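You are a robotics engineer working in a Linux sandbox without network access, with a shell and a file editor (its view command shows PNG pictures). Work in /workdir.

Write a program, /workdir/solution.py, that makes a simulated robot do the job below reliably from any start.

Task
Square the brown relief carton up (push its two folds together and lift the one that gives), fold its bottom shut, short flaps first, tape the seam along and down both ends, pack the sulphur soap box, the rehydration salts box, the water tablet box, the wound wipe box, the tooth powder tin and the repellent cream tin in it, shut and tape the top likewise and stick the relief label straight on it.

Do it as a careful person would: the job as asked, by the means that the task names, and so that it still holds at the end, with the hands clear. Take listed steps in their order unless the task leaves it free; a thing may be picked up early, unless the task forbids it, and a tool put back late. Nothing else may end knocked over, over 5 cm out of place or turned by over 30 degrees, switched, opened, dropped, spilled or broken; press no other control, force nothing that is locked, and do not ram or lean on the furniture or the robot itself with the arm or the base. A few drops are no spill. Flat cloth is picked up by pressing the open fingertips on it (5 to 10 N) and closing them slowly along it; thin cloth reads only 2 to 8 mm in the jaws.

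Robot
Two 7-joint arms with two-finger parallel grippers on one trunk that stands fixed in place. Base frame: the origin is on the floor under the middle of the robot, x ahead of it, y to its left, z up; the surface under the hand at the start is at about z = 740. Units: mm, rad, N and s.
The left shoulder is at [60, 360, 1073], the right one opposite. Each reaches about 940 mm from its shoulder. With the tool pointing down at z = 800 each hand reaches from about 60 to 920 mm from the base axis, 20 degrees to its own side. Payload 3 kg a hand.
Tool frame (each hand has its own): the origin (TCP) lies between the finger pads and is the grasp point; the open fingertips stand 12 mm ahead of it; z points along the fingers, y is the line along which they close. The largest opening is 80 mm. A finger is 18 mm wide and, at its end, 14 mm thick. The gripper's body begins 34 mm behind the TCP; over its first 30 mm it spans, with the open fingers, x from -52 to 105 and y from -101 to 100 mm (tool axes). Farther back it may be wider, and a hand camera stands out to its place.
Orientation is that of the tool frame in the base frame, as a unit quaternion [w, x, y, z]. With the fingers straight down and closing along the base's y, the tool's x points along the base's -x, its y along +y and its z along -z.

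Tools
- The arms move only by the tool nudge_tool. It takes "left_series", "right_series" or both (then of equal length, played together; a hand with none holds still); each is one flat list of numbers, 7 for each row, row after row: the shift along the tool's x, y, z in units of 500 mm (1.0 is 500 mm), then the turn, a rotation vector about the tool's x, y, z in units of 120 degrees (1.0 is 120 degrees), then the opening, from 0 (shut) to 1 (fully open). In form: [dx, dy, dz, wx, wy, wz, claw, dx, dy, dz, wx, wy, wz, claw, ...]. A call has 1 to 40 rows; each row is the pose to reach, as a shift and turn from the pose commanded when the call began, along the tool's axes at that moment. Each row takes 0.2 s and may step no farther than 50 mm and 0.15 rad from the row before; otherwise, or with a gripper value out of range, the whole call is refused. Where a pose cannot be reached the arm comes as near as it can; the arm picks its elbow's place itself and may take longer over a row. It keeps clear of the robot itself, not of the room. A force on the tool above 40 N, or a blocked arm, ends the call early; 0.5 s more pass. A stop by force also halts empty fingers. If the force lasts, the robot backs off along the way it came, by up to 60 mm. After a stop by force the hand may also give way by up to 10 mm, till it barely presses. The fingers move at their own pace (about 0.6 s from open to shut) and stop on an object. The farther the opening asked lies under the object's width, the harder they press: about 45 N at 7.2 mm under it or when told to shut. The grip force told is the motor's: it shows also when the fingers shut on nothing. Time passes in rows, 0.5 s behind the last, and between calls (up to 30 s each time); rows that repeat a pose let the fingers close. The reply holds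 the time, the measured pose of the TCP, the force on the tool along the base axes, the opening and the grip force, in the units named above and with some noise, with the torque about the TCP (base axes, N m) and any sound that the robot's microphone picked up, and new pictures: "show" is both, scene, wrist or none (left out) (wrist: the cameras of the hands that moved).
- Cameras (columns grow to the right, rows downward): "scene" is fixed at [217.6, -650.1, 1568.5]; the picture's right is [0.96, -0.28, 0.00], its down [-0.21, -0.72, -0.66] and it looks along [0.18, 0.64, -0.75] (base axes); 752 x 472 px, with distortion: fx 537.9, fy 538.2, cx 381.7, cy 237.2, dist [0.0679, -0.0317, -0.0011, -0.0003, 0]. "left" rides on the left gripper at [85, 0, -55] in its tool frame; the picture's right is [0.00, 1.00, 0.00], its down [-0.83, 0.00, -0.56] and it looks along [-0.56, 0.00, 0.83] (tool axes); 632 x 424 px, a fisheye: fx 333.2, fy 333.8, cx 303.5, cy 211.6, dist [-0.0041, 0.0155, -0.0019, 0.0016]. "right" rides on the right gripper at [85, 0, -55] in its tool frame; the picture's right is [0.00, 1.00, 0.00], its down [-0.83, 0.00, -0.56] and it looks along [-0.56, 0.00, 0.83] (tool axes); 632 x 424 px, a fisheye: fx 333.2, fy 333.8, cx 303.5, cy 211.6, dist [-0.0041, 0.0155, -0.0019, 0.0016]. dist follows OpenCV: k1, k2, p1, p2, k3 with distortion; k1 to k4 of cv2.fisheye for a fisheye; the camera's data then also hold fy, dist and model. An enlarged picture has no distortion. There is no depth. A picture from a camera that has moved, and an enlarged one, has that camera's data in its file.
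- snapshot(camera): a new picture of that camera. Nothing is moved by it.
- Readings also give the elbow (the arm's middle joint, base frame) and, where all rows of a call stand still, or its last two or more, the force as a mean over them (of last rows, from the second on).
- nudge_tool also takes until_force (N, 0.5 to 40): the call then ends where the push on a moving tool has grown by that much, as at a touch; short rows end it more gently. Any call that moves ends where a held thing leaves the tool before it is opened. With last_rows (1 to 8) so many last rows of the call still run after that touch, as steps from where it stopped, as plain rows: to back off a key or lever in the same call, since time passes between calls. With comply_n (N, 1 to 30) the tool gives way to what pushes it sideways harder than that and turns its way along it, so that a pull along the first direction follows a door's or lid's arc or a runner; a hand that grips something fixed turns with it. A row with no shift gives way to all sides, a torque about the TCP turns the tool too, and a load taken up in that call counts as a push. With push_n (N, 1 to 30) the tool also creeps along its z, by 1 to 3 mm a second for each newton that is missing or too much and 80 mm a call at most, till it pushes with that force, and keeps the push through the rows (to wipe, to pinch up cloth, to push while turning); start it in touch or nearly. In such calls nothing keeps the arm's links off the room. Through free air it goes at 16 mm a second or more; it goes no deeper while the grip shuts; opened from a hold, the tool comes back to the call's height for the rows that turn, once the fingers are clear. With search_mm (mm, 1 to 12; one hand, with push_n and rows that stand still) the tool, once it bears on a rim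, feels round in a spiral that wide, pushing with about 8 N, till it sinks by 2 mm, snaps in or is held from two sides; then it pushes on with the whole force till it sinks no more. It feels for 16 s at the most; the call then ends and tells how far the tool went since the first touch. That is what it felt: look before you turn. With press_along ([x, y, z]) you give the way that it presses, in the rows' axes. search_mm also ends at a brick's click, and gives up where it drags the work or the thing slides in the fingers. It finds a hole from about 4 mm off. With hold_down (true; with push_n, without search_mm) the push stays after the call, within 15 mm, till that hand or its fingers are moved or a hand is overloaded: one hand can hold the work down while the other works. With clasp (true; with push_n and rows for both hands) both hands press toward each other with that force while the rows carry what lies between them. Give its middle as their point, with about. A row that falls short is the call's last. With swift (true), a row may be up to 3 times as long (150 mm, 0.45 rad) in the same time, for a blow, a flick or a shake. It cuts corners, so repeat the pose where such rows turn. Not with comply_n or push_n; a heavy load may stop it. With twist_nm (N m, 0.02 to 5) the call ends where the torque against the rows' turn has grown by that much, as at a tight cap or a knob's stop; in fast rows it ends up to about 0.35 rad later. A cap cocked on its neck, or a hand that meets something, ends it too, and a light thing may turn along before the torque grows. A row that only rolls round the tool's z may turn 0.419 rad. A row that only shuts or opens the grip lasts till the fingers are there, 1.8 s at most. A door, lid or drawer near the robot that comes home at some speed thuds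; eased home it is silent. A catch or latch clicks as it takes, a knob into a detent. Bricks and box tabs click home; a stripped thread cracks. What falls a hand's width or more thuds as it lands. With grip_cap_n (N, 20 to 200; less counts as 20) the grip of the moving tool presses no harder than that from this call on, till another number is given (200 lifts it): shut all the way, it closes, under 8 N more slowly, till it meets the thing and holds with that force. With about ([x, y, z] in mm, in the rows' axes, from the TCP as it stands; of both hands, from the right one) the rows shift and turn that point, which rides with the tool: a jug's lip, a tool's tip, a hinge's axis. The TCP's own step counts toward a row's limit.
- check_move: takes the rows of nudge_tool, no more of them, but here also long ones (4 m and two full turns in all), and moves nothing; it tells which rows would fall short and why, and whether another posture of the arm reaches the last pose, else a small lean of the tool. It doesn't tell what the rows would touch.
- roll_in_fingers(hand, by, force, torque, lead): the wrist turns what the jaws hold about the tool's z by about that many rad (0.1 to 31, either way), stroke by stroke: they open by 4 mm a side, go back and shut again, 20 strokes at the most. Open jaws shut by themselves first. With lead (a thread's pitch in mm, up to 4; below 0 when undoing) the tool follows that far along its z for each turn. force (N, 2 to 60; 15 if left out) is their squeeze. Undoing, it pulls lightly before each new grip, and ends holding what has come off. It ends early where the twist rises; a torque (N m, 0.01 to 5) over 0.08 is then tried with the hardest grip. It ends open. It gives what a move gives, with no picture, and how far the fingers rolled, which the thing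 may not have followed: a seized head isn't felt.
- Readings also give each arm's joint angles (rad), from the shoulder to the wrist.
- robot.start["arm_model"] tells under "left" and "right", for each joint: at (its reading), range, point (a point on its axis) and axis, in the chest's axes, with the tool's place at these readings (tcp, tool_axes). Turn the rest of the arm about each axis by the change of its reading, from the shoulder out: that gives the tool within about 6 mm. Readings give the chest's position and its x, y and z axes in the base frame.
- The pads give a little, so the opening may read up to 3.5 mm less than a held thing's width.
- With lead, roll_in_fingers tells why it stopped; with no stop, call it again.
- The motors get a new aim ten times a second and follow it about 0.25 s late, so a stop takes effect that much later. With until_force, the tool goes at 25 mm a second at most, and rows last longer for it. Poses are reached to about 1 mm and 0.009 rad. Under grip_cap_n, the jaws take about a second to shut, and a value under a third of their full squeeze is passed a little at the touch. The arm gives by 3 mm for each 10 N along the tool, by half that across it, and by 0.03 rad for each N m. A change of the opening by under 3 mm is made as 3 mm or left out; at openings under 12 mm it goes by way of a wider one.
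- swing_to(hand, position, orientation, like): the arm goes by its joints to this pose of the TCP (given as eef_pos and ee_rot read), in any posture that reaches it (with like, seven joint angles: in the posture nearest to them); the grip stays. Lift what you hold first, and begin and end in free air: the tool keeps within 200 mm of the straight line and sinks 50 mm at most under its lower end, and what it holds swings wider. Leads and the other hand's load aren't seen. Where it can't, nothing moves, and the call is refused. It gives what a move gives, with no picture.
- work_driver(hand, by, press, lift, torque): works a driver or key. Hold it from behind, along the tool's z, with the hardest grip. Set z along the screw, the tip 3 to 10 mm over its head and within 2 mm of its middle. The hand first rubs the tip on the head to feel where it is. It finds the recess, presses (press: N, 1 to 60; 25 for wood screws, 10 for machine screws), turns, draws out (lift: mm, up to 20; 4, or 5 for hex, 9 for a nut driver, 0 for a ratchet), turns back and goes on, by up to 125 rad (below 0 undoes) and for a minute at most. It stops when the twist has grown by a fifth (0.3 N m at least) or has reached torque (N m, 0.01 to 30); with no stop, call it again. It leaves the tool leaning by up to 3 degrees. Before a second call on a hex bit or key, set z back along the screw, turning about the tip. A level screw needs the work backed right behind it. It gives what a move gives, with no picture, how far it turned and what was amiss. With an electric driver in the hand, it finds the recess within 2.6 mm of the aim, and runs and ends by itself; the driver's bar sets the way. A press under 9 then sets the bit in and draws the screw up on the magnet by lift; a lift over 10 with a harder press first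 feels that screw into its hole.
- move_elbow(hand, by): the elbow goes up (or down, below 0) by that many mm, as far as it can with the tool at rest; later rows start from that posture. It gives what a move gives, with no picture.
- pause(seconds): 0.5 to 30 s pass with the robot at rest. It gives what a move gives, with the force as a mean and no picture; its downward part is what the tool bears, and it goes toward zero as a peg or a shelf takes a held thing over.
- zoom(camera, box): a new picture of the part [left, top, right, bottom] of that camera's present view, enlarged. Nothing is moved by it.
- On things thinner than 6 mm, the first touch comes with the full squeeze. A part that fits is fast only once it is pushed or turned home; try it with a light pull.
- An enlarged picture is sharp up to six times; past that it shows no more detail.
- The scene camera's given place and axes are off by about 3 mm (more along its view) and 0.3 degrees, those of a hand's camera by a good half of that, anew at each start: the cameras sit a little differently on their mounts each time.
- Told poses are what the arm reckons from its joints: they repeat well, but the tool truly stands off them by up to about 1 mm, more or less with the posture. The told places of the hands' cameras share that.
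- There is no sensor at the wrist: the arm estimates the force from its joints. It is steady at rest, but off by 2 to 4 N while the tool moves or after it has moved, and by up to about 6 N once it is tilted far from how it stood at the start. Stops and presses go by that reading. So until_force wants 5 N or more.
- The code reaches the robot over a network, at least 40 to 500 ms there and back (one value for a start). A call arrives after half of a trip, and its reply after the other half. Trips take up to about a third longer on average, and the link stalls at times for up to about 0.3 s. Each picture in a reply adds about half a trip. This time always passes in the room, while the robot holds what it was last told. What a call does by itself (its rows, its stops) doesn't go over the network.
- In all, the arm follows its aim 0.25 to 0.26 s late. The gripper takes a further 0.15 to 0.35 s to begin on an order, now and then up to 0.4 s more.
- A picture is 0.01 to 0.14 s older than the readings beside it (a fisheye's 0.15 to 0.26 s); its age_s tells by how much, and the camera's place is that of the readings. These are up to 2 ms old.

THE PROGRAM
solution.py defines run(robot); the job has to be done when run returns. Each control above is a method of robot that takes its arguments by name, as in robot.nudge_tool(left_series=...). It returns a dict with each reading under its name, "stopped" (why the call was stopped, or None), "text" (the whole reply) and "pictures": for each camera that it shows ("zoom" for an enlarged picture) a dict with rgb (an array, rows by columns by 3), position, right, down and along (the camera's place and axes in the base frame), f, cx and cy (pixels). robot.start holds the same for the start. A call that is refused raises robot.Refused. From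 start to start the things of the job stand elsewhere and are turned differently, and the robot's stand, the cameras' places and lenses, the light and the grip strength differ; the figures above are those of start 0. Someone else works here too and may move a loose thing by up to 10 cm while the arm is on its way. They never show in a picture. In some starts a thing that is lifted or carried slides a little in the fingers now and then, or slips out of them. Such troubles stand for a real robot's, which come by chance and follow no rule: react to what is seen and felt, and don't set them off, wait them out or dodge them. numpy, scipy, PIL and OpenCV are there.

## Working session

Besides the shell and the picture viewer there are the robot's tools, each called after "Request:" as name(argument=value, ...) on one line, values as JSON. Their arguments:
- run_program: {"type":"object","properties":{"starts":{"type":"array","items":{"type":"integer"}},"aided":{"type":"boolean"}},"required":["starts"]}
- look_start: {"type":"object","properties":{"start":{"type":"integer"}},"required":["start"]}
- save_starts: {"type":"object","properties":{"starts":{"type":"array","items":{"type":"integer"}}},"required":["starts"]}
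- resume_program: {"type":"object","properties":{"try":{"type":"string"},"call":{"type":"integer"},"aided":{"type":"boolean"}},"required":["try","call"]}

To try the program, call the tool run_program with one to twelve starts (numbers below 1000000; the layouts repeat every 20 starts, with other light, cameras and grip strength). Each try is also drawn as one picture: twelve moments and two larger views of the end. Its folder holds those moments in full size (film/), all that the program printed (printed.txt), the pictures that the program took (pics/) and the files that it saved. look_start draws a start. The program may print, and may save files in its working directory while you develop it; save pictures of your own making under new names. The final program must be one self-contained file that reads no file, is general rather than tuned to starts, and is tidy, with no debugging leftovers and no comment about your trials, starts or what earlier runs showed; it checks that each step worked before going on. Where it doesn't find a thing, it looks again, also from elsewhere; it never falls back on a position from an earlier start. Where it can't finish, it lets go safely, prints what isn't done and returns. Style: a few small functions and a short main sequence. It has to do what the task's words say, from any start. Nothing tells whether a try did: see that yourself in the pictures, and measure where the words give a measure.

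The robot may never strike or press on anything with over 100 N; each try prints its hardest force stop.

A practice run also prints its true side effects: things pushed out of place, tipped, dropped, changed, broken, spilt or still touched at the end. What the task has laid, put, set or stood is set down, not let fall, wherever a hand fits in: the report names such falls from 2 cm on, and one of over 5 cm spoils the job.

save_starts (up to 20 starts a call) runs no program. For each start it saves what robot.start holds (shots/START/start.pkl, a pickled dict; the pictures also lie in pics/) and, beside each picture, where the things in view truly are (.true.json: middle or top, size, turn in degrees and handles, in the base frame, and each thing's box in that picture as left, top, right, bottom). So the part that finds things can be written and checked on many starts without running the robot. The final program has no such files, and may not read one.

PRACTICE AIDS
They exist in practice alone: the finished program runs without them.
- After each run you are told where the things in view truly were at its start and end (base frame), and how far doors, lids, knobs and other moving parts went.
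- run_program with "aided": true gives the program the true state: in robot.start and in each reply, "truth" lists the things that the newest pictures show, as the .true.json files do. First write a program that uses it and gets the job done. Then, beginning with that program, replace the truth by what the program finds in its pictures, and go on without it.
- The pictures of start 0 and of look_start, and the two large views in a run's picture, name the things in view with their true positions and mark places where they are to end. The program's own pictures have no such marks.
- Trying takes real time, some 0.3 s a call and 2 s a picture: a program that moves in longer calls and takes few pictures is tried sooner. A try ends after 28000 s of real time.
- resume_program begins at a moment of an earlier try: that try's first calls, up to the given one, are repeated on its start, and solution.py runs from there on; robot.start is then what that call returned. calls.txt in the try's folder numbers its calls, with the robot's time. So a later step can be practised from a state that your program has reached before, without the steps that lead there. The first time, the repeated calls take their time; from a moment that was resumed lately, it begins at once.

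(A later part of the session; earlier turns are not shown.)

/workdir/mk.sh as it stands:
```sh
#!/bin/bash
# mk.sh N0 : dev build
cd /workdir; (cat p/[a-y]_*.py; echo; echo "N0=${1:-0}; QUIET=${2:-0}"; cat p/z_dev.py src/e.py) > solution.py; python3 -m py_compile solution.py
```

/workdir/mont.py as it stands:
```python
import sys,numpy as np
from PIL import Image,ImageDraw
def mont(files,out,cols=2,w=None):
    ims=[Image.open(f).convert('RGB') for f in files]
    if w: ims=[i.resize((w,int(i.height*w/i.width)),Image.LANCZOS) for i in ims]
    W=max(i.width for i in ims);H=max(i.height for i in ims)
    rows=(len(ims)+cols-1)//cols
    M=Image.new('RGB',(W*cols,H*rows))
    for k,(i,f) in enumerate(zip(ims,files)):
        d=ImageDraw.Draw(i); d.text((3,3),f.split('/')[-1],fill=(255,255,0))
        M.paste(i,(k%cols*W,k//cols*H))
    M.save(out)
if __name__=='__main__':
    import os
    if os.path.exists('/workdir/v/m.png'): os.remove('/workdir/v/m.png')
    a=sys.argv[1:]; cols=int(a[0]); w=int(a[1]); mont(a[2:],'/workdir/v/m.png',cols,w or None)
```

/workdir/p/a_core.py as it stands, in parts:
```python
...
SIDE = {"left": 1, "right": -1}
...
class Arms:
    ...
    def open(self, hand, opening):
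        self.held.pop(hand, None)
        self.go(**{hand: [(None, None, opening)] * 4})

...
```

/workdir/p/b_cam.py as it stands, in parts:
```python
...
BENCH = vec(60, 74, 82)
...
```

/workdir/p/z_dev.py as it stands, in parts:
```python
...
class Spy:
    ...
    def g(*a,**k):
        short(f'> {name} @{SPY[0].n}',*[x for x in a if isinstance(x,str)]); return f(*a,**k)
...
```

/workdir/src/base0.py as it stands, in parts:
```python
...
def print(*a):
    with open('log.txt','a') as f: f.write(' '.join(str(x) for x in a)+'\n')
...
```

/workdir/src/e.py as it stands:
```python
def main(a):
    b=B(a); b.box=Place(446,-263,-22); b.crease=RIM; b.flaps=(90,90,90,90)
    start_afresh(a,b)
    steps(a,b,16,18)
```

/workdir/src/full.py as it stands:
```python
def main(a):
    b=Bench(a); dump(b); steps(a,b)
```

Request:
resume_program(try="143_start57", call=389, aided=true)

```text
start 57: the program ran to its end; ended at 1112 s after 50 calls; force stops 0; side effects: none; picture: runs/144_start57/film.png
truly, at the start (base frame, mm): brown relief carton middle [387.0, -175.0, 742.0], turned -90.0 degrees; sulphur soap box middle [297.0, 211.0, 754.0], turned -5.0 degrees; brown relief carton inside top [347.0, -175.0, 838.0], turned -90.0 degrees; rehydration salts box middle [501.0, 220.0, 756.0], turned -17.0 degrees; water tablet box middle [307.0, 50.0, 752.0], turned -115.0 degrees; wound wipe box middle [411.0, 142.0, 755.0], turned 71.0 degrees; tooth powder tin middle [292.0, 140.0, 757.0], turned -169.0 degrees; repellent cream tin middle [548.0, 134.0, 754.0], turned -90.0 degrees; relief label middle [516.0, 16.0, 815.0], turned -90.0 degrees; carton leaflet middle [757.0, -280.0, 873.0], turned -90.0 degrees; brown relief carton left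 top flap middle [477.0, -160.0, 749.0], turned to 0.0 degrees (shut 90.0, open 0.0); brown relief carton front top flap middle [480.0, -175.0, 742.0], turned to 0.0 degrees (shut 90.0, open 0.0); label feeder middle [544.0, 16.0, 777.0], turned -90.0 degrees; brown relief carton back top flap middle [480.0, -365.0, 752.0], turned to 0.0 degrees (shut 90.0, open 0.0); brown relief carton right top flap middle [476.0, -380.0, 745.0], turned to -0.0 degrees (shut 90.0, open 0.0); brown relief carton left wall middle [387.0, -160.0, 749.0], turned to 2.0 degrees (shut 90.0, open 0.0)
truly, at the end (base frame, mm): brown relief carton middle [485.0, -174.0, 787.0], turned -25.0 degrees; relief label middle [472.0, -222.0, 835.0], turned -115.0 degrees; brown relief carton left top flap middle [386.0, -235.0, 829.0], turned to 89.9 degrees (shut 90.0, open 0.0); brown relief carton back top flap middle [423.0, -305.0, 833.0], turned to 89.9 degrees (shut 90.0, open 0.0); brown relief carton front top flap middle [465.0, -218.0, 833.0], turned to 90.1 degrees (shut 90.0, open 0.0); brown relief carton right top flap middle [502.0, -288.0, 829.0], turned to 89.9 degrees (shut 90.0, open 0.0)
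truly, parts that move: brown relief carton left top flap turns from 90 (shut) to 0 (open) degrees: 0 at the start, 0 to 101.4 on the way, 89.9 at the end; brown relief carton front top flap turns from 90 (shut) to 0 (open) degrees: 0 at the start, -100 to 90.8 on the way, 90.1 at the end; brown relief carton back top flap turns from 90 (shut) to 0 (open) degrees: 0 at the start, -99.4 to 90.2 on the way, 89.9 at the end; brown relief carton right top flap turns from 90 (shut) to 0 (open) degrees: -0 at the start, -0 to 103 on the way, 89.9 at the end; brown relief carton left wall turns from 90 (shut) to 0 (open) degrees: 2 at the start, 2 to 135 on the way, 90.4 at the end; brown relief carton back wall turns from 90 (shut) to 0 (open) degrees: 178 at the start, 45 to 178 on the way, 89.6 at the end; brown relief carton right wall turns from 90 (shut) to 0 (open) degrees: 2 at the start, 2 to 135 on the way, 90.4 at the end; brown relief carton back bottom flap turns from 90 (shut) to 0 (open) degrees: 0 at the start, 0 to 90.3 on the way, 90 at the end
```

Request:
save_starts(starts=[200,201,202,203,204,205,206,207,208,209,210,211,212,213,214,215,216,217,218,219])

```text
shots/200: start.pkl, pics/000_scene.true.json, pics/000_right.true.json, pics/000_left.true.json
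shots/201: start.pkl, pics/000_scene.true.json, pics/000_right.true.json, pics/000_left.true.json
shots/202: start.pkl, pics/000_scene.true.json, pics/000_right.true.json, pics/000_left.true.json
shots/203: start.pkl, pics/000_scene.true.json, pics/000_right.true.json, pics/000_left.true.json
shots/204: start.pkl, pics/000_scene.true.json, pics/000_right.true.json, pics/000_left.true.json
shots/205: start.pkl, pics/000_scene.true.json, pics/000_right.true.json, pics/000_left.true.json
shots/206: start.pkl, pics/000_scene.true.json, pics/000_right.true.json, pics/000_left.true.json
shots/207: start.pkl, pics/000_scene.true.json, pics/000_right.true.json, pics/000_left.true.json
shots/208: start.pkl, pics/000_scene.true.json, pics/000_right.true.json, pics/000_left.true.json
shots/209: start.pkl, pics/000_scene.true.json, pics/000_right.true.json, pics/000_left.true.json
shots/210: start.pkl, pics/000_scene.true.json, pics/000_right.true.json, pics/000_left.true.json
shots/211: start.pkl, pics/000_scene.true.json, pics/000_right.true.json, pics/000_left.true.json
shots/212: start.pkl, pics/000_scene.true.json, pics/000_right.true.json, pics/000_left.true.json
shots/213: start.pkl, pics/000_scene.true.json, pics/000_right.true.json, pics/000_left.true.json
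shots/214: start.pkl, pics/000_scene.true.json, pics/000_right.true.json, pics/000_left.true.json
shots/215: start.pkl, pics/000_scene.true.json, pics/000_right.true.json, pics/000_left.true.json
shots/216: start.pkl, pics/000_scene.true.json, pics/000_right.true.json, pics/000_left.true.json
shots/217: start.pkl, pics/000_scene.true.json, pics/000_right.true.json, pics/000_left.true.json
shots/218: start.pkl, pics/000_scene.true.json, pics/000_right.true.json, pics/000_left.true.json
shots/219: start.pkl, pics/000_scene.true.json, pics/000_right.true.json, pics/000_left.true.json
```

Request:
save_starts(starts=[220,221,222,223,224,225,226,227,228,229,230,231,232,233,234,235,236,237,238,239])

```text
shots/220: start.pkl, pics/000_scene.true.json, pics/000_right.true.json, pics/000_left.true.json
shots/221: start.pkl, pics/000_scene.true.json, pics/000_right.true.json, pics/000_left.true.json
shots/222: start.pkl, pics/000_scene.true.json, pics/000_right.true.json, pics/000_left.true.json
shots/223: start.pkl, pics/000_scene.true.json, pics/000_right.true.json, pics/000_left.true.json
shots/224: start.pkl, pics/000_scene.true.json, pics/000_right.true.json, pics/000_left.true.json
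shots/225: start.pkl, pics/000_scene.true.json, pics/000_right.true.json, pics/000_left.true.json
shots/226: start.pkl, pics/000_scene.true.json, pics/000_right.true.json, pics/000_left.true.json
shots/227: start.pkl, pics/000_scene.true.json, pics/000_right.true.json, pics/000_left.true.json
shots/228: start.pkl, pics/000_scene.true.json, pics/000_right.true.json, pics/000_left.true.json
shots/229: start.pkl, pics/000_scene.true.json, pics/000_right.true.json, pics/000_left.true.json
shots/230: start.pkl, pics/000_scene.true.json, pics/000_right.true.json, pics/000_left.true.json
shots/231: start.pkl, pics/000_scene.true.json, pics/000_right.true.json, pics/000_left.true.json
shots/232: start.pkl, pics/000_scene.true.json, pics/000_right.true.json, pics/000_left.true.json
shots/233: start.pkl, pics/000_scene.true.json, pics/000_right.true.json, pics/000_left.true.json
shots/234: start.pkl, pics/000_scene.true.json, pics/000_right.true.json, pics/000_left.true.json
shots/235: start.pkl, pics/000_scene.true.json, pics/000_right.true.json, pics/000_left.true.json
shots/236: start.pkl, pics/000_scene.true.json, pics/000_right.true.json, pics/000_left.true.json
shots/237: start.pkl, pics/000_scene.true.json, pics/000_right.true.json, pics/000_left.true.json
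shots/238: start.pkl, pics/000_scene.true.json, pics/000_right.true.json, pics/000_left.true.json
shots/239: start.pkl, pics/000_scene.true.json, pics/000_right.true.json, pics/000_left.true.json
```

Request:
save_starts(starts=[240,241,242,243,244,245,246,247,248,249,250,251,252,253,254,255,256,257,258,259])

```text
shots/240: start.pkl, pics/000_scene.true.json, pics/000_right.true.json, pics/000_left.true.json
shots/241: start.pkl, pics/000_scene.true.json, pics/000_right.true.json, pics/000_left.true.json
shots/242: start.pkl, pics/000_scene.true.json, pics/000_right.true.json, pics/000_left.true.json
shots/243: start.pkl, pics/000_scene.true.json, pics/000_right.true.json, pics/000_left.true.json
shots/244: start.pkl, pics/000_scene.true.json, pics/000_right.true.json, pics/000_left.true.json
shots/245: start.pkl, pics/000_scene.true.json, pics/000_right.true.json, pics/000_left.true.json
shots/246: start.pkl, pics/000_scene.true.json, pics/000_right.true.json, pics/000_left.true.json
shots/247: start.pkl, pics/000_scene.true.json, pics/000_right.true.json, pics/000_left.true.json
shots/248: start.pkl, pics/000_scene.true.json, pics/000_right.true.json, pics/000_left.true.json
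shots/249: start.pkl, pics/000_scene.true.json, pics/000_right.true.json, pics/000_left.true.json
shots/250: start.pkl, pics/000_scene.true.json, pics/000_right.true.json, pics/000_left.true.json
shots/251: start.pkl, pics/000_scene.true.json, pics/000_right.true.json, pics/000_left.true.json
shots/252: start.pkl, pics/000_scene.true.json, pics/000_right.true.json, pics/000_left.true.json
shots/253: start.pkl, pics/000_scene.true.json, pics/000_right.true.json, pics/000_left.true.json
shots/254: start.pkl, pics/000_scene.true.json, pics/000_right.true.json, pics/000_left.true.json
shots/255: start.pkl, pics/000_scene.true.json, pics/000_right.true.json, pics/000_left.true.json
shots/256: start.pkl, pics/000_scene.true.json, pics/000_right.true.json, pics/000_left.true.json
shots/257: start.pkl, pics/000_scene.true.json, pics/000_right.true.json, pics/000_left.true.json
shots/258: start.pkl, pics/000_scene.true.json, pics/000_right.true.json, pics/000_left.true.json
shots/259: start.pkl, pics/000_scene.true.json, pics/000_right.true.json, pics/000_left.true.json
```

Request:
save_starts(starts=[260,261,262,263,264,265,266,267,268,269,270,271,272,273,274,275,276,277,278,279])

```text
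shots/260: start.pkl, pics/000_scene.true.json, pics/000_right.true.json, pics/000_left.true.json
shots/261: start.pkl, pics/000_scene.true.json, pics/000_right.true.json, pics/000_left.true.json
shots/262: start.pkl, pics/000_scene.true.json, pics/000_right.true.json, pics/000_left.true.json
shots/263: start.pkl, pics/000_scene.true.json, pics/000_right.true.json, pics/000_left.true.json
shots/264: start.pkl, pics/000_scene.true.json, pics/000_right.true.json, pics/000_left.true.json
shots/265: start.pkl, pics/000_scene.true.json, pics/000_right.true.json, pics/000_left.true.json
shots/266: start.pkl, pics/000_scene.true.json, pics/000_right.true.json, pics/000_left.true.json
shots/267: start.pkl, pics/000_scene.true.json, pics/000_right.true.json, pics/000_left.true.json
shots/268: start.pkl, pics/000_scene.true.json, pics/000_right.true.json, pics/000_left.true.json
shots/269: start.pkl, pics/000_scene.true.json, pics/000_right.true.json, pics/000_left.true.json
shots/270: start.pkl, pics/000_scene.true.json, pics/000_right.true.json, pics/000_left.true.json
shots/271: start.pkl, pics/000_scene.true.json, pics/000_right.true.json, pics/000_left.true.json
shots/272: start.pkl, pics/000_scene.true.json, pics/000_right.true.json, pics/000_left.true.json
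shots/273: start.pkl, pics/000_scene.true.json, pics/000_right.true.json, pics/000_left.true.json
shots/274: start.pkl, pics/000_scene.true.json, pics/000_right.true.json, pics/000_left.true.json
shots/275: start.pkl, pics/000_scene.true.json, pics/000_right.true.json, pics/000_left.true.json
shots/276: start.pkl, pics/000_scene.true.json, pics/000_right.true.json, pics/000_left.true.json
shots/277: start.pkl, pics/000_scene.true.json, pics/000_right.true.json, pics/000_left.true.json
shots/278: start.pkl, pics/000_scene.true.json, pics/000_right.true.json, pics/000_left.true.json
shots/279: start.pkl, pics/000_scene.true.json, pics/000_right.true.json, pics/000_left.true.json
```

Request:
save_starts(starts=[280,281,282,283,284,285,286,287,288,289,290,291,292,293,294,295,296,297,298,299])

```text
shots/280: start.pkl, pics/000_scene.true.json, pics/000_right.true.json, pics/000_left.true.json
shots/281: start.pkl, pics/000_scene.true.json, pics/000_right.true.json, pics/000_left.true.json
shots/282: start.pkl, pics/000_scene.true.json, pics/000_right.true.json, pics/000_left.true.json
shots/283: start.pkl, pics/000_scene.true.json, pics/000_right.true.json, pics/000_left.true.json
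shots/284: start.pkl, pics/000_scene.true.json, pics/000_right.true.json, pics/000_left.true.json
shots/285: start.pkl, pics/000_scene.true.json, pics/000_right.true.json, pics/000_left.true.json
shots/286: start.pkl, pics/000_scene.true.json, pics/000_right.true.json, pics/000_left.true.json
shots/287: start.pkl, pics/000_scene.true.json, pics/000_right.true.json, pics/000_left.true.json
shots/288: start.pkl, pics/000_scene.true.json, pics/000_right.true.json, pics/000_left.true.json
shots/289: start.pkl, pics/000_scene.true.json, pics/000_right.true.json, pics/000_left.true.json
shots/290: start.pkl, pics/000_scene.true.json, pics/000_right.true.json, pics/000_left.true.json
shots/291: start.pkl, pics/000_scene.true.json, pics/000_right.true.json, pics/000_left.true.json
shots/292: start.pkl, pics/000_scene.true.json, pics/000_right.true.json, pics/000_left.true.json
shots/293: start.pkl, pics/000_scene.true.json, pics/000_right.true.json, pics/000_left.true.json
shots/294: start.pkl, pics/000_scene.true.json, pics/000_right.true.json, pics/000_left.true.json
shots/295: start.pkl, pics/000_scene.true.json, pics/000_right.true.json, pics/000_left.true.json
shots/296: start.pkl, pics/000_scene.true.json, pics/000_right.true.json, pics/000_left.true.json
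shots/297: start.pkl, pics/000_scene.true.json, pics/000_right.true.json, pics/000_left.true.json
shots/298: start.pkl, pics/000_scene.true.json, pics/000_right.true.json, pics/000_left.true.json
shots/299: start.pkl, pics/000_scene.true.json, pics/000_right.true.json, pics/000_left.true.json
```

Request:
save_starts(starts=[300,301,302,303,304,305,306,307,308,309,310,311,312,313,314,315,316,317,318,319])

```text
shots/300: start.pkl, pics/000_scene.true.json, pics/000_right.true.json, pics/000_left.true.json
shots/301: start.pkl, pics/000_scene.true.json, pics/000_right.true.json, pics/000_left.true.json
shots/302: start.pkl, pics/000_scene.true.json, pics/000_right.true.json, pics/000_left.true.json
shots/303: start.pkl, pics/000_scene.true.json, pics/000_right.true.json, pics/000_left.true.json
shots/304: start.pkl, pics/000_scene.true.json, pics/000_right.true.json, pics/000_left.true.json
shots/305: start.pkl, pics/000_scene.true.json, pics/000_right.true.json, pics/000_left.true.json
shots/306: start.pkl, pics/000_scene.true.json, pics/000_right.true.json, pics/000_left.true.json
shots/307: start.pkl, pics/000_scene.true.json, pics/000_right.true.json, pics/000_left.true.json
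shots/308: start.pkl, pics/000_scene.true.json, pics/000_right.true.json, pics/000_left.true.json
shots/309: start.pkl, pics/000_scene.true.json, pics/000_right.true.json, pics/000_left.true.json
shots/310: start.pkl, pics/000_scene.true.json, pics/000_right.true.json, pics/000_left.true.json
shots/311: start.pkl, pics/000_scene.true.json, pics/000_right.true.json, pics/000_left.true.json
shots/312: start.pkl, pics/000_scene.true.json, pics/000_right.true.json, pics/000_left.true.json
shots/313: start.pkl, pics/000_scene.true.json, pics/000_right.true.json, pics/000_left.true.json
shots/314: start.pkl, pics/000_scene.true.json, pics/000_right.true.json, pics/000_left.true.json
shots/315: start.pkl, pics/000_scene.true.json, pics/000_right.true.json, pics/000_left.true.json
shots/316: start.pkl, pics/000_scene.true.json, pics/000_right.true.json, pics/000_left.true.json
shots/317: start.pkl, pics/000_scene.true.json, pics/000_right.true.json, pics/000_left.true.json
shots/318: start.pkl, pics/000_scene.true.json, pics/000_right.true.json, pics/000_left.true.json
shots/319: start.pkl, pics/000_scene.true.json, pics/000_right.true.json, pics/000_left.true.json
```

```bash
cd /workdir; cat > t_cams.py <<'E'
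exec(open('off.py').read())
rows=[]
for s in list(range(200,320)):
    for h in SIDE:
        f=f'shots/{s}/pics/000_{h}.png'; rgb=np.array(Image.open(f).convert('RGB')).astype('f4')
        b=cv2.GaussianBlur(rgb,(0,0),1.5)[:250].reshape(-1,3); b=b[b.max(1)>30]
        blue=b[:,2]/(b[:,0]+1); m=np.median(b[abs(blue/np.percentile(blue,90)-1)<.1],0); g=BENCH/m
        grey=rgb.mean(2); noise=np.median(abs(grey-cv2.medianBlur(grey,3)))
        e=np.percentile(np.hypot(cv2.Sobel(grey,-1,1,0),cv2.Sobel(grey,-1,0,1)),99.7)/np.percentile(np.hypot(*[cv2.Sobel(cv2.GaussianBlur(grey,(0,0),3),-1,*d) for d in((1,0),(0,1))]),99.7)
        rows.append((s,h[0],g[1],g[0]/g[1],g[2]/g[1],np.std(grey-cv2.GaussianBlur(grey,(0,0),1)),noise*g[1],e,(rgb.max(2)>=254).mean()))
A=np.array([r[2:] for r in rows])
for i,n in enumerate('gain R B hp noise sharp clip'.split()):
    o=A[:,i].argsort()
    print(n,np.percentile(A[:,i],[5,50,95]).round(2),'low',[f'{rows[k][0]}{rows[k][1]}:{A[k,i]:.2f}' for k in o[:4]],'high',[f'{rows[k][0]}{rows[k][1]}:{A[k,i]:.2f}' for k in o[-4:]])
E
python3 t_cams.py; cut -c1-180 runs/144_start57/short.txt | head -20; grep -E "^(39[0-9]|40[0-9])" runs/144_start57/log.txt | cut -c1-200 | head -18
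```

```text
gain [0.6  0.78 1.03] low ['276l:0.43', '213l:0.44', '295l:0.51', '256l:0.54'] high ['203r:1.08', '242r:1.14', '272l:1.15', '243l:1.23']
R [0.95 1.   1.06] low ['235l:0.91', '244l:0.92', '281l:0.93', '248r:0.94'] high ['200l:1.08', '298r:1.08', '232r:1.08', '304r:1.09']
B [0.95 1.   1.05] low ['277r:0.91', '296r:0.93', '272l:0.93', '275r:0.94'] high ['244l:1.07', '250l:1.07', '223l:1.08', '259r:1.08']
hp [1.93 3.28 5.23] low ['250l:1.42', '265r:1.56', '207l:1.72', '226r:1.73'] high ['296l:5.57', '223r:5.75', '281l:5.93', '247r:6.09']
noise [0.22 0.34 0.82] low ['276l:0.14', '256l:0.18', '279l:0.18', '306l:0.19'] high ['229l:0.88', '268l:0.88', '241l:1.02', '241r:1.05']
sharp [2.21 2.87 3.65] low ['206r:2.09', '216r:2.13', '250l:2.16', '251l:2.17'] high ['281l:3.99', '271r:4.08', '267r:4.12', '268r:4.30']
clip [0.   0.   0.01] low ['200l:0.00', '201r:0.00', '203l:0.00', '202l:0.00'] high ['205l:0.01', '256l:0.01', '276l:0.03', '213l:0.07']
   394 TEXT ['right hand out of reach, approached as far as the arm can: row 1 (row 1: joint 4 at its end (1 is at the shoulder); short by 14.0 mm and 0.0 rad)']
   395 TEXT ['right hand out of reach, approached as far as the arm can: row 1 (row 1: joint 4 at its end (1 is at the shoulder); short by 23.0 mm and 0.0 rad)']
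  fit@406 carton (446,-263,-23.4) [0, 103, 102, 104, 102] 0.97 | C[482,-174,787] y-23 t90 I[445,-263,748] ftf 90 ktf 90 ltf 90 rtf 90
>> turn the carton for labelling @406
  fit@411 carton (446,-262,-24.9) [0, 91, 100, 98, 96] 0.98 | C[486,-174,787] y-25 t90 I[445,-262,748] ftf 90 ktf 90 ltf 90 rtf 90
>> stick the label on @411
> take_label @411
  fit@415 relief label (517,17,-0.3)  0.90 | [516,16,815] y-90 t0
> lay_label @423
  fit@442 relief label (473,-221,-24.6)  0.92 | [472,-222,835] y-115 t0
393[1005] l[556,-173,1090] F[-2,1,0] q[0.3,0.6,0.7,1.3,-0.3,1.3,-1.0] 
394[1006] r[326,-347,843] F[-1,1,0] w0.0 q[-1.1,-1.0,1.5,3.0,1.6,1.1,-2.2] 
395[1007] r[328,-347,854] F[0,0,-1] w0.0 q[-1.0,-1.2,1.5,3.0,1.6,1.3,-2.2] 
396[1010] r[448,-341,1011] F[-1,1,-1] w0.0 q[-1.3,-1.2,1.1,2.6,1.2,1.5,-2.0] 
397[1013]S r[451,-540,1099] F[-1,0,-1] w0.0 q[-0.4,-0.4,-0.0,2.4,-0.0,1.1,-0.4] 
398[1014] r[449,-540,1101] F[0,1,0] q[-0.4,-0.4,-0.0,2.4,-0.0,1.1,-0.4] 
399[1015] l[556,-173,1090] F[-2,2,0] q[0.3,0.6,0.7,1.3,-0.3,1.3,-1.0] 
400[1018]S l[451,539,1100] F[-1,1,2] q[-0.4,-0.4,-0.0,2.4,-0.0,1.1,-0.4] 
401[1020] l[449,540,1100] F[-2,0,1] q[-0.4,-0.4,-0.0,2.4,-0.0,1.1,-0.4] 
402[1025] l[315,-79,1227] F[1,3,0] q[0.1,-0.5,0.7,2.1,0.4,1.2,-0.2] r[446,-487,1228] F[0,0,-1] q[-0.1,-0.4,-0.3,2.1,0.1,1.6,-1.9] 
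403[1026] l[315,-79,1227] F[1,3,0] q[0.1,-0.5,0.7,2.1,0.4,1.2,-0.2] 
404[1028]S l[317,-79,1227] F[-2,1,1] q[1.0,-0.3,0.0,2.1,-0.0,1.1,0.1] 
405[1029] l[317,-80,1227] F[-1,2,1] q[1.0,-0.3,0.0,2.1,-0.0,1.1,0.1] 
406[1030] l[317,-80,1227] F[-1,2,1] q[1.0,-0.3,0.0,2.1,-0.0,1.1,0.1] r[446,-487,1228] F[-1,0,0] q[-0.1,-0.4,-0.3,2.1,0.1,1.6,-1.9] 
407[1034] l[562,-183,820] F[-1,1,0] q[0.8,0.9,-0.0,1.4,0.3,0.8,-1.3] r[367,-360,819] F[-1,0,0] w0.0 q[-0.1,-0.0,0.2,3.0,1.0,0.2,-2.0] 
408[1039] l[556,-190,820] F[-1,1,0] q[0.8,0.9,-0.0,1.4,0.3,0.8,-1.3] r[374,-351,819] F[0,1,0] w0.0 q[-0.1,0.0,0.2,2.9,1.0,0.2,-2.0] 
409[1042] l[566,-167,971] F[-2,2,1] q[0.8,0.6,-0.0,1.4,0.2,1.0,-1.3] r[366,-374,971] F[0,0,0] w0.0 q[-0.3,-0.7,0.2,3.0,0.4,0.8,-1.6] 
```

```bash
cd /workdir; python3 mont.py 3 480 shots/213/pics/000_left.png shots/276/pics/000_left.png shots/243/pics/000_left.png shots/241/pics/000_right.png shots/250/pics/000_left.png shots/277/pics/000_right.png; cp src/full.py src/e.py; ./mk.sh 0 0
```

```text
(no output)
```

View /workdir/v/m.png

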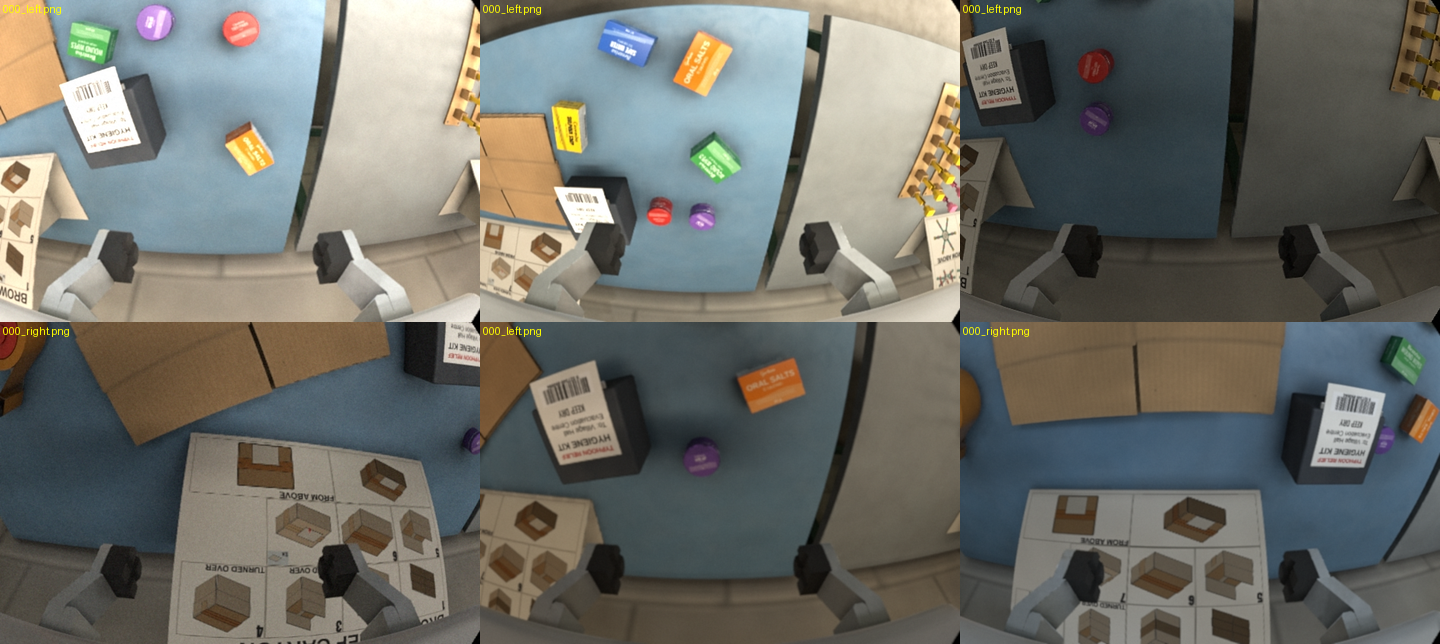

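Request:
run_program(starts=[41,213,276,243,272,241,250,206,304,277,235,242], aided=true)

```text
start 41: the program ran to its end; ended at 1055 s after 471 calls; force stops 1, the hardest at 40 N; side effects: none; picture: runs/151_start41/film.png
truly, at the start (base frame, mm): brown relief carton middle [435.0, -172.0, 742.0], turned -69.0 degrees; sulphur soap box middle [281.0, 138.0, 754.0], turned 87.0 degrees; brown relief carton inside top [398.0, -186.0, 838.0], turned -69.0 degrees; rehydration salts box middle [449.0, 249.0, 756.0], turned 94.0 degrees; water tablet box middle [356.0, 186.0, 752.0], turned -82.0 degrees; wound wipe box middle [327.0, 39.0, 755.0], turned -167.0 degrees; tooth powder tin middle [361.0, 314.0, 757.0], turned -125.0 degrees; repellent cream tin middle [643.0, 242.0, 754.0], turned 112.0 degrees; relief label middle [453.0, 59.0, 815.0], turned -82.0 degrees; brown relief carton left wall middle [430.0, -158.0, 749.0], turned to 2.0 degrees (shut 90.0, open 0.0); brown relief carton back wall middle [505.0, -349.0, 752.0], turned to 178.0 degrees (shut 90.0, open 0.0); brown relief carton left top flap middle [513.0, -125.0, 749.0], turned to 0.0 degrees (shut 90.0, open 0.0); brown relief carton front top flap middle [522.0, -138.0, 742.0], turned to 0.0 degrees (shut 90.0, open 0.0); brown relief carton back top flap middle [592.0, -314.0, 752.0], turned to 0.0 degrees (shut 90.0, open 0.0); brown relief carton left bottom flap middle [346.0, -191.0, 749.0], turned to 0.0 degrees (shut 90.0, open 0.0); brown relief carton front bottom flap middle [348.0, -206.0, 742.0], turned to 0.0 degrees (shut 90.0, open 0.0)
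truly, at the end (base frame, mm): brown relief carton middle [359.0, -183.0, 881.0], turned -143.0 degrees; sulphur soap box middle [281.0, 138.0, 754.0], turned 87.0 degrees; rehydration salts box middle [449.0, 249.0, 756.0], turned 94.0 degrees; water tablet box middle [356.0, 186.0, 752.0], turned -82.0 degrees; wound wipe box middle [327.0, 39.0, 755.0], turned -167.0 degrees; tooth powder tin middle [361.0, 314.0, 757.0], turned -125.0 degrees; repellent cream tin middle [643.0, 242.0, 754.0], turned 112.0 degrees; relief label middle [453.0, 59.0, 815.0], turned -82.0 degrees; brown relief carton back bottom flap middle [446.0, -311.0, 956.0], turned to 53.6 degrees (shut 90.0, open 0.0); brown relief carton front bottom flap middle [382.0, -214.0, 956.0], turned to 53.6 degrees (shut 90.0, open 0.0); brown relief carton right bottom flap middle [364.0, -302.0, 924.0], turned to 89.1 degrees (shut 90.0, open 0.0); red tape gun middle [535.0, -583.0, 769.0], turned -32.0 degrees; brown relief carton left bottom flap middle [464.0, -223.0, 923.0], turned to 90.1 degrees (shut 90.0, open 0.0); brown relief carton back wall middle [469.0, -342.0, 881.0], turned to 92.0 degrees (shut 90.0, open 0.0); brown relief carton back top flap middle [470.0, -343.0, 788.0], turned to -1.1 degrees (shut 90.0, open 0.0); brown relief carton left wall middle [504.0, -196.0, 881.0], turned to 88.0 degrees (shut 90.0, open 0.0)
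truly, parts that move: brown relief carton left wall turns from 90 (shut) to 0 (open) degrees: 2 at the start, 2 to 135 on the way, 88 at the end; brown relief carton back wall turns from 90 (shut) to 0 (open) degrees: 178 at the start, 45 to 178 on the way, 92 at the end; brown relief carton left top flap turns from 90 (shut) to 0 (open) degrees: 0 at the start, 0 to 0 on the way, 0 at the end; brown relief carton front top flap turns from 90 (shut) to 0 (open) degrees: 0 at the start, 0 to 1.9 on the way, 1.4 at the end; brown relief carton back top flap turns from 90 (shut) to 0 (open) degrees: 0 at the start, -1.1 to 0.9 on the way, -1.1 at the end; brown relief carton left bottom flap turns from 90 (shut) to 0 (open) degrees: 0 at the start, 0 to 148.2 on the way, 90.1 at the end; brown relief carton front bottom flap turns from 90 (shut) to 0 (open) degrees: 0 at the start, -0.2 to 90.3 on the way, 53.6 at the end; brown relief carton back bottom flap turns from 90 (shut) to 0 (open) degrees: 0 at the start, 0 to 90.3 on the way, 53.6 at the end
Trying again: the tape does not lie as it should
Trying again: stopped in row 5 (right hand): the arm was blocked (forearm on something outside); the commanded pose is now the measured one
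Trying again: stopped in row 6 (right hand): the arm was blocked (forearm on something outside); the commanded pose is now the measured one
Trying again: stopped in row 5 (right hand): the arm was blocked (forearm on something outside); the commanded pose is now the measured one
Trying again: stopped in row 6 (right hand): the arm was blocked (forearm on something outside); the commanded pose is now the measured one
Trying again: stopped in row 6 (right hand): the arm was blocked (forearm on something outside); the commanded pose is now the measured one
Trying again: stopped in row 7 (right hand): the arm was blocked (forearm on something outside); the commanded pose is now the measured one

start 213: the program ran to its end; ended at 38 s after 21 calls; force stops 0; side effects: none; picture: runs/151_start213/film.png
truly, at the start (base frame, mm): brown relief carton middle [499.0, -118.0, 742.0], turned -80.0 degrees; sulphur soap box middle [387.0, 60.0, 754.0], turned -27.0 degrees; brown relief carton inside top [460.0, -125.0, 838.0], turned -80.0 degrees; rehydration salts box middle [722.0, 308.0, 756.0], turned 33.0 degrees; water tablet box middle [386.0, 143.0, 752.0], turned -10.0 degrees; wound wipe box middle [536.0, 74.0, 755.0], turned -112.0 degrees; tooth powder tin middle [534.0, 289.0, 757.0], turned 113.0 degrees; repellent cream tin middle [521.0, 176.0, 754.0], turned 162.0 degrees; relief label middle [628.0, 98.0, 815.0], turned -81.0 degrees; brown relief carton back top flap middle [624.0, -289.0, 752.0], turned to 0.0 degrees (shut 90.0, open 0.0); brown relief carton back wall middle [531.0, -305.0, 752.0], turned to 178.0 degrees (shut 90.0, open 0.0); brown relief carton back bottom flap middle [439.0, -321.0, 752.0], turned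 to 0.0 degrees (shut 90.0, open 0.0); label feeder middle [656.0, 103.0, 777.0], turned -81.0 degrees; carton leaflet middle [842.0, -279.0, 873.0], turned -87.0 degrees; brown relief carton front top flap middle [592.0, -102.0, 742.0], turned to 0.0 degrees (shut 90.0, open 0.0); brown relief carton left top flap middle [585.0, -88.0, 749.0], turned to 0.0 degrees (shut 90.0, open 0.0)
truly, at the end (base frame, mm): brown relief carton middle [499.0, -118.0, 742.0], turned -80.0 degrees; sulphur soap box middle [387.0, 60.0, 754.0], turned -27.0 degrees; brown relief carton inside top [460.0, -125.0, 838.0], turned -80.0 degrees; rehydration salts box middle [722.0, 308.0, 756.0], turned 33.0 degrees; water tablet box middle [386.0, 143.0, 752.0], turned -10.0 degrees; wound wipe box middle [536.0, 74.0, 755.0], turned -112.0 degrees; tooth powder tin middle [534.0, 289.0, 757.0], turned 113.0 degrees; repellent cream tin middle [521.0, 176.0, 754.0], turned 162.0 degrees; relief label middle [628.0, 98.0, 815.0], turned -81.0 degrees; label feeder middle [656.0, 103.0, 777.0], turned -81.0 degrees; brown relief carton back bottom flap middle [439.0, -321.0, 752.0], turned to 0.0 degrees (shut 90.0, open 0.0); brown relief carton back wall middle [531.0, -305.0, 752.0], turned to 178.0 degrees (shut 90.0, open 0.0)
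truly, parts that move: brown relief carton back top flap turns from 90 (shut) to 0 (open) degrees: 0 at the start, 0 to 0 on the way, 0 at the end; brown relief carton back wall turns from 90 (shut) to 0 (open) degrees: 178 at the start, 178 to 178 on the way, 178 at the end; brown relief carton back bottom flap turns from 90 (shut) to 0 (open) degrees: 0 at the start, 0 to 0 on the way, 0 at the end; brown relief carton front top flap turns from 90 (shut) to 0 (open) degrees: 0 at the start, 0 to 0 on the way, 0 at the end; brown relief carton left top flap turns from 90 (shut) to 0 (open) degrees: 0 at the start, 0 to 0 on the way, 0 at the end

start 276: the program ran to its end; ended at 36 s after 21 calls; force stops 0; side effects: none; picture: runs/151_start276/film.png
truly, at the start (base frame, mm): brown relief carton middle [644.0, -76.0, 742.0], turned -95.0 degrees; sulphur soap box middle [534.0, 99.0, 754.0], turned -11.0 degrees; brown relief carton inside top [604.0, -72.0, 838.0], turned -95.0 degrees; rehydration salts box middle [445.0, 315.0, 756.0], turned 152.0 degrees; water tablet box middle [413.0, 216.0, 752.0], turned -117.0 degrees; wound wipe box middle [596.0, 334.0, 755.0], turned -139.0 degrees; tooth powder tin middle [714.0, 231.0, 757.0], turned -91.0 degrees; repellent cream tin middle [731.0, 310.0, 754.0], turned -135.0 degrees; relief label middle [666.0, 116.0, 815.0], turned -90.0 degrees; brown relief carton back wall middle [626.0, -265.0, 752.0], turned to 178.0 degrees (shut 90.0, open 0.0); brown relief carton right wall middle [624.0, -280.0, 745.0], turned to 2.0 degrees (shut 90.0, open 0.0); brown relief carton back top flap middle [719.0, -274.0, 752.0], turned to 0.0 degrees (shut 90.0, open 0.0); brown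 relief carton back bottom flap middle [532.0, -256.0, 752.0], turned to 0.0 degrees (shut 90.0, open 0.0); brown relief carton right top flap middle [714.0, -289.0, 745.0], turned to -0.0 degrees (shut 90.0, open 0.0); brown relief carton right bottom flap middle [535.0, -272.0, 745.0], turned to -0.0 degrees (shut 90.0, open 0.0); brown relief carton left wall middle [645.0, -61.0, 749.0], turned to 2.0 degrees (shut 90.0, open 0.0)
truly, at the end (base frame, mm): brown relief carton middle [644.0, -76.0, 742.0], turned -95.0 degrees; sulphur soap box middle [534.0, 99.0, 754.0], turned -11.0 degrees; brown relief carton inside top [604.0, -72.0, 838.0], turned -95.0 degrees; rehydration salts box middle [445.0, 315.0, 756.0], turned 152.0 degrees; water tablet box middle [413.0, 216.0, 752.0], turned -117.0 degrees; wound wipe box middle [596.0, 334.0, 755.0], turned -139.0 degrees; tooth powder tin middle [714.0, 231.0, 757.0], turned -91.0 degrees; repellent cream tin middle [731.0, 310.0, 754.0], turned -135.0 degrees; relief label middle [666.0, 116.0, 815.0], turned -90.0 degrees; label feeder middle [694.0, 116.0, 777.0], turned -90.0 degrees; brown relief carton back bottom flap middle [532.0, -256.0, 752.0], turned to 0.0 degrees (shut 90.0, open 0.0)
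truly, parts that move: brown relief carton back wall turns from 90 (shut) to 0 (open) degrees: 178 at the start, 178 to 178 on the way, 178 at the end; brown relief carton right wall turns from 90 (shut) to 0 (open) degrees: 2 at the start, 2 to 2 on the way, 2 at the end; brown relief carton back top flap turns from 90 (shut) to 0 (open) degrees: 0 at the start, 0 to 0 on the way, 0 at the end; brown relief carton back bottom flap turns from 90 (shut) to 0 (open) degrees: 0 at the start, 0 to 0 on the way, 0 at the end; brown relief carton right top flap turns from 90 (shut) to 0 (open) degrees: -0 at the start, -0 to -0 on the way, -0 at the end; brown relief carton right bottom flap turns from 90 (shut) to 0 (open) degrees: -0 at the start, -0 to -0 on the way, -0 at the end; brown relief carton left wall turns from 90 (shut) to 0 (open) degrees: 2 at the start, 2 to 2 on the way, 2 at the end; brown relief carton left bottom flap turns from 90 (shut) to 0 (open) degrees: 0 at the start, 0 to 0 on the way, 0 at the end

start 243: the program ran to its end; ended at 1360 s after 481 calls; force stops 0; side effects: none; picture: runs/151_start243/film.png
truly, at the start (base frame, mm): brown relief carton middle [403.0, -85.0, 742.0], turned -90.0 degrees; sulphur soap box middle [290.0, 134.0, 754.0], turned 53.0 degrees; brown relief carton inside top [363.0, -85.0, 838.0], turned -90.0 degrees; rehydration salts box middle [424.0, 316.0, 756.0], turned 82.0 degrees; water tablet box middle [286.0, 251.0, 752.0], turned -121.0 degrees; wound wipe box middle [397.0, 193.0, 755.0], turned 33.0 degrees; tooth powder tin middle [543.0, 265.0, 757.0], turned -21.0 degrees; repellent cream tin middle [629.0, 251.0, 754.0], turned -128.0 degrees; relief label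 middle [516.0, 116.0, 815.0], turned -90.0 degrees; carton leaflet middle [757.0, -180.0, 873.0], turned -90.0 degrees; brown relief carton back top flap middle [497.0, -275.0, 752.0], turned to 0.0 degrees (shut 90.0, open 0.0); brown relief carton right top flap middle [493.0, -290.0, 745.0], turned to -0.0 degrees (shut 90.0, open 0.0); brown relief carton front top flap middle [497.0, -85.0, 742.0], turned to 0.0 degrees (shut 90.0, open 0.0); brown relief carton left top flap middle [493.0, -70.0, 749.0], turned to 0.0 degrees (shut 90.0, open 0.0); brown relief carton back wall middle [403.0, -275.0, 752.0], turned to 178.0 degrees (shut 90.0, open 0.0); brown relief carton right wall middle [403.0, -290.0, 745.0], turned to 2.0 degrees (shut 90.0, open 0.0)
truly, at the end (base frame, mm): brown relief carton middle [506.0, -159.0, 787.0], turned -24.0 degrees; relief label middle [486.0, -205.0, 835.0], turned -114.0 degrees; brown relief carton back top flap middle [445.0, -291.0, 833.0], turned to 89.9 degrees (shut 90.0, open 0.0); brown relief carton left top flap middle [407.0, -222.0, 829.0], turned to 89.9 degrees (shut 90.0, open 0.0); brown relief carton front top flap middle [486.0, -203.0, 833.0], turned to 90.2 degrees (shut 90.0, open 0.0); brown relief carton right top flap middle [524.0, -272.0, 829.0], turned to 89.9 degrees (shut 90.0, open 0.0)
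truly, parts that move: brown relief carton back top flap turns from 90 (shut) to 0 (open) degrees: 0 at the start, -99.9 to 90.2 on the way, 89.9 at the end; brown relief carton right top flap turns from 90 (shut) to 0 (open) degrees: -0 at the start, -0 to 102.2 on the way, 89.9 at the end; brown relief carton front top flap turns from 90 (shut) to 0 (open) degrees: 0 at the start, -100.2 to 90.7 on the way, 90.2 at the end; brown relief carton left top flap turns from 90 (shut) to 0 (open) degrees: 0 at the start, 0 to 103.1 on the way, 89.9 at the end; brown relief carton back wall turns from 90 (shut) to 0 (open) degrees: 178 at the start, 45 to 178 on the way, 89.3 at the end; brown relief carton right wall turns from 90 (shut) to 0 (open) degrees: 2 at the start, 2 to 135 on the way, 90.7 at the end; brown relief carton left wall turns from 90 (shut) to 0 (open) degrees: 2 at the start, 2 to 135 on the way, 90.7 at the end; brown relief carton right bottom flap turns from 90 (shut) to 0 (open) degrees: -0 at the start, -0 to 146.3 on the way, 89.8 at the end
Trying again: the tape does not lie as it should

start 272: the program ran to its end; ended at 1045 s after 420 calls; force stops 0; side effects: none; picture: runs/151_start272/film.png
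truly, at the start (base frame, mm): brown relief carton middle [436.0, -162.0, 742.0], turned -105.0 degrees; sulphur soap box middle [505.0, 200.0, 754.0], turned 8.0 degrees; brown relief carton inside top [398.0, -152.0, 838.0], turned -105.0 degrees; rehydration salts box middle [337.0, 177.0, 756.0], turned -81.0 degrees; water tablet box middle [254.0, 208.0, 752.0], turned 110.0 degrees; wound wipe box middle [309.0, 56.0, 755.0], turned -45.0 degrees; tooth powder tin middle [648.0, 189.0, 757.0], turned -63.0 degrees; repellent cream tin middle [421.0, 210.0, 754.0], turned -178.0 degrees; relief label middle [508.0, 59.0, 815.0], turned -88.0 degrees; carton leaflet middle [772.0, -321.0, 873.0], turned -101.0 degrees; brown relief carton back top flap middle [478.0, -369.0, 752.0], turned to 0.0 degrees (shut 90.0, open 0.0); brown relief carton left top flap middle [527.0, -170.0, 749.0], turned to 0.0 degrees (shut 90.0, open 0.0); brown relief carton front top flap middle [527.0, -186.0, 742.0], turned to 0.0 degrees (shut 90.0, open 0.0); label feeder middle [536.0, 60.0, 777.0], turned -88.0 degrees; brown relief carton back wall middle [387.0, -345.0, 752.0], turned to 178.0 degrees (shut 90.0, open 0.0); brown relief carton left wall middle [440.0, -147.0, 749.0], turned to 2.0 degrees (shut 90.0, open 0.0)
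truly, at the end (base frame, mm): brown relief carton middle [481.0, -154.0, 787.0], turned -24.0 degrees; relief label middle [464.0, -201.0, 835.0], turned -115.0 degrees; brown relief carton back top flap middle [423.0, -288.0, 833.0], turned to 89.9 degrees (shut 90.0, open 0.0); brown relief carton left top flap middle [384.0, -217.0, 829.0], turned to 89.9 degrees (shut 90.0, open 0.0); brown relief carton front top flap middle [462.0, -198.0, 833.0], turned to 90.2 degrees (shut 90.0, open 0.0); brown relief carton right top flap middle [501.0, -269.0, 829.0], turned to 89.9 degrees (shut 90.0, open 0.0)
truly, parts that move: brown relief carton back top flap turns from 90 (shut) to 0 (open) degrees: 0 at the start, -98.6 to 90.2 on the way, 89.9 at the end; brown relief carton left top flap turns from 90 (shut) to 0 (open) degrees: 0 at the start, 0 to 100.4 on the way, 89.9 at the end; brown relief carton front top flap turns from 90 (shut) to 0 (open) degrees: 0 at the start, -99.9 to 90.7 on the way, 90.2 at the end; brown relief carton back wall turns from 90 (shut) to 0 (open) degrees: 178 at the start, 45 to 178 on the way, 90.4 at the end; brown relief carton left wall turns from 90 (shut) to 0 (open) degrees: 2 at the start, 2 to 135 on the way, 89.6 at the end; brown relief carton back bottom flap turns from 90 (shut) to 0 (open) degrees: 0 at the start, 0 to 90.3 on the way, 90 at the end; brown relief carton right top flap turns from 90 (shut) to 0 (open) degrees: -0 at the start, -0 to 100.3 on the way, 89.9 at the end; brown relief carton right wall turns from 90 (shut) to 0 (open) degrees: 2 at the start, 2 to 92 on the way, 89.6 at the end

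start 241: the program ran to its end; ended at 1239 s after 530 calls; force stops 0; side effects: none; picture: runs/151_start241/film.png
truly, at the start (base frame, mm): brown relief carton middle [435.0, -172.0, 742.0], turned -69.0 degrees; sulphur soap box middle [281.0, 138.0, 754.0], turned 87.0 degrees; brown relief carton inside top [398.0, -186.0, 838.0], turned -69.0 degrees; rehydration salts box middle [449.0, 249.0, 756.0], turned 94.0 degrees; water tablet box middle [356.0, 186.0, 752.0], turned -82.0 degrees; wound wipe box middle [327.0, 39.0, 755.0], turned -167.0 degrees; tooth powder tin middle [361.0, 314.0, 757.0], turned -125.0 degrees; repellent cream tin middle [643.0, 242.0, 754.0], turned 112.0 degrees; relief label middle [453.0, 59.0, 815.0], turned -82.0 degrees; brown relief carton back top flap middle [592.0, -314.0, 752.0], turned to 0.0 degrees (shut 90.0, open 0.0); carton leaflet middle [777.0, -112.0, 873.0], turned -96.0 degrees; label feeder middle [481.0, 63.0, 777.0], turned -82.0 degrees; brown relief carton back wall middle [505.0, -349.0, 752.0], turned to 178.0 degrees (shut 90.0, open 0.0); brown relief carton front top flap middle [522.0, -138.0, 742.0], turned to 0.0 degrees (shut 90.0, open 0.0); brown relief carton left top flap middle [513.0, -125.0, 749.0], turned to 0.0 degrees (shut 90.0, open 0.0); brown relief carton left wall middle [430.0, -158.0, 749.0], turned to 2.0 degrees (shut 90.0, open 0.0)
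truly, at the end (base frame, mm): brown relief carton middle [508.0, -174.0, 787.0], turned -22.0 degrees; relief label middle [493.0, -222.0, 835.0], turned -113.0 degrees; brown relief carton back top flap middle [454.0, -309.0, 833.0], turned to 90.0 degrees (shut 90.0, open 0.0); brown relief carton left top flap middle [413.0, -239.0, 829.0], turned to 89.9 degrees (shut 90.0, open 0.0); brown relief carton front top flap middle [490.0, -219.0, 833.0], turned to 90.1 degrees (shut 90.0, open 0.0); brown relief carton right top flap middle [531.0, -288.0, 829.0], turned to 89.9 degrees (shut 90.0, open 0.0)
truly, parts that move: brown relief carton back top flap turns from 90 (shut) to 0 (open) degrees: 0 at the start, -98.2 to 90.3 on the way, 90 at the end; brown relief carton back wall turns from 90 (shut) to 0 (open) degrees: 178 at the start, 45.3 to 178 on the way, 90.3 at the end; brown relief carton front top flap turns from 90 (shut) to 0 (open) degrees: 0 at the start, -99.1 to 91 on the way, 90.1 at the end; brown relief carton left top flap turns from 90 (shut) to 0 (open) degrees: 0 at the start, 0 to 104.7 on the way, 89.9 at the end; brown relief carton left wall turns from 90 (shut) to 0 (open) degrees: 2 at the start, 2 to 134.7 on the way, 89.7 at the end; brown relief carton back bottom flap turns from 90 (shut) to 0 (open) degrees: 0 at the start, 0 to 90.2 on the way, 90 at the end; brown relief carton front bottom flap turns from 90 (shut) to 0 (open) degrees: 0 at the start, -0.3 to 90.3 on the way, 90 at the end; brown relief carton left bottom flap turns from 90 (shut) to 0 (open) degrees: 0 at the start, 0 to 146.8 on the way, 89.8 at the end
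Trying again: the tape does not lie as it should
Trying again: the tape does not lie as it should

start 250: the program ran to its end; ended at 1134 s after 476 calls; force stops 0; side effects: none; picture: runs/151_start250/film.png
truly, at the start (base frame, mm): brown relief carton middle [463.0, -234.0, 742.0], turned -61.0 degrees; sulphur soap box middle [334.0, -41.0, 754.0], turned 179.0 degrees; brown relief carton inside top [428.0, -253.0, 838.0], turned -61.0 degrees; rehydration salts box middle [566.0, 240.0, 756.0], turned 114.0 degrees; water tablet box middle [351.0, 184.0, 752.0], turned 132.0 degrees; wound wipe box middle [458.0, 172.0, 755.0], turned -92.0 degrees; tooth powder tin middle [400.0, 43.0, 757.0], turned -89.0 degrees; repellent cream tin middle [672.0, 155.0, 754.0], turned 103.0 degrees; relief label middle [586.0, 12.0, 815.0], turned -82.0 degrees; brown relief carton left wall middle [455.0, -220.0, 749.0], turned to 2.0 degrees (shut 90.0, open 0.0); label feeder middle [613.0, 16.0, 777.0], turned -82.0 degrees; brown relief carton left top flap middle [534.0, -177.0, 749.0], turned to 0.0 degrees (shut 90.0, open 0.0); brown relief carton left bottom flap middle [377.0, -264.0, 749.0], turned to 0.0 degrees (shut 90.0, open 0.0); brown relief carton front top flap middle [545.0, -188.0, 742.0], turned to 0.0 degrees (shut 90.0, open 0.0); brown relief carton front bottom flap middle [381.0, -279.0, 742.0], turned to 0.0 degrees (shut 90.0, open 0.0); brown relief carton back wall middle [555.0, -399.0, 752.0], turned to 178.0 degrees (shut 90.0, open 0.0)
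truly, at the end (base frame, mm): brown relief carton middle [499.0, -160.0, 787.0], turned -23.0 degrees; relief label middle [489.0, -211.0, 835.0], turned -114.0 degrees; brown relief carton left top flap middle [403.0, -226.0, 829.0], turned to 89.9 degrees (shut 90.0, open 0.0); brown relief carton back top flap middle [443.0, -295.0, 833.0], turned to 89.9 degrees (shut 90.0, open 0.0); brown relief carton front top flap middle [481.0, -205.0, 833.0], turned to 90.2 degrees (shut 90.0, open 0.0); brown relief carton right top flap middle [521.0, -274.0, 829.0], turned to 89.9 degrees (shut 90.0, open 0.0)
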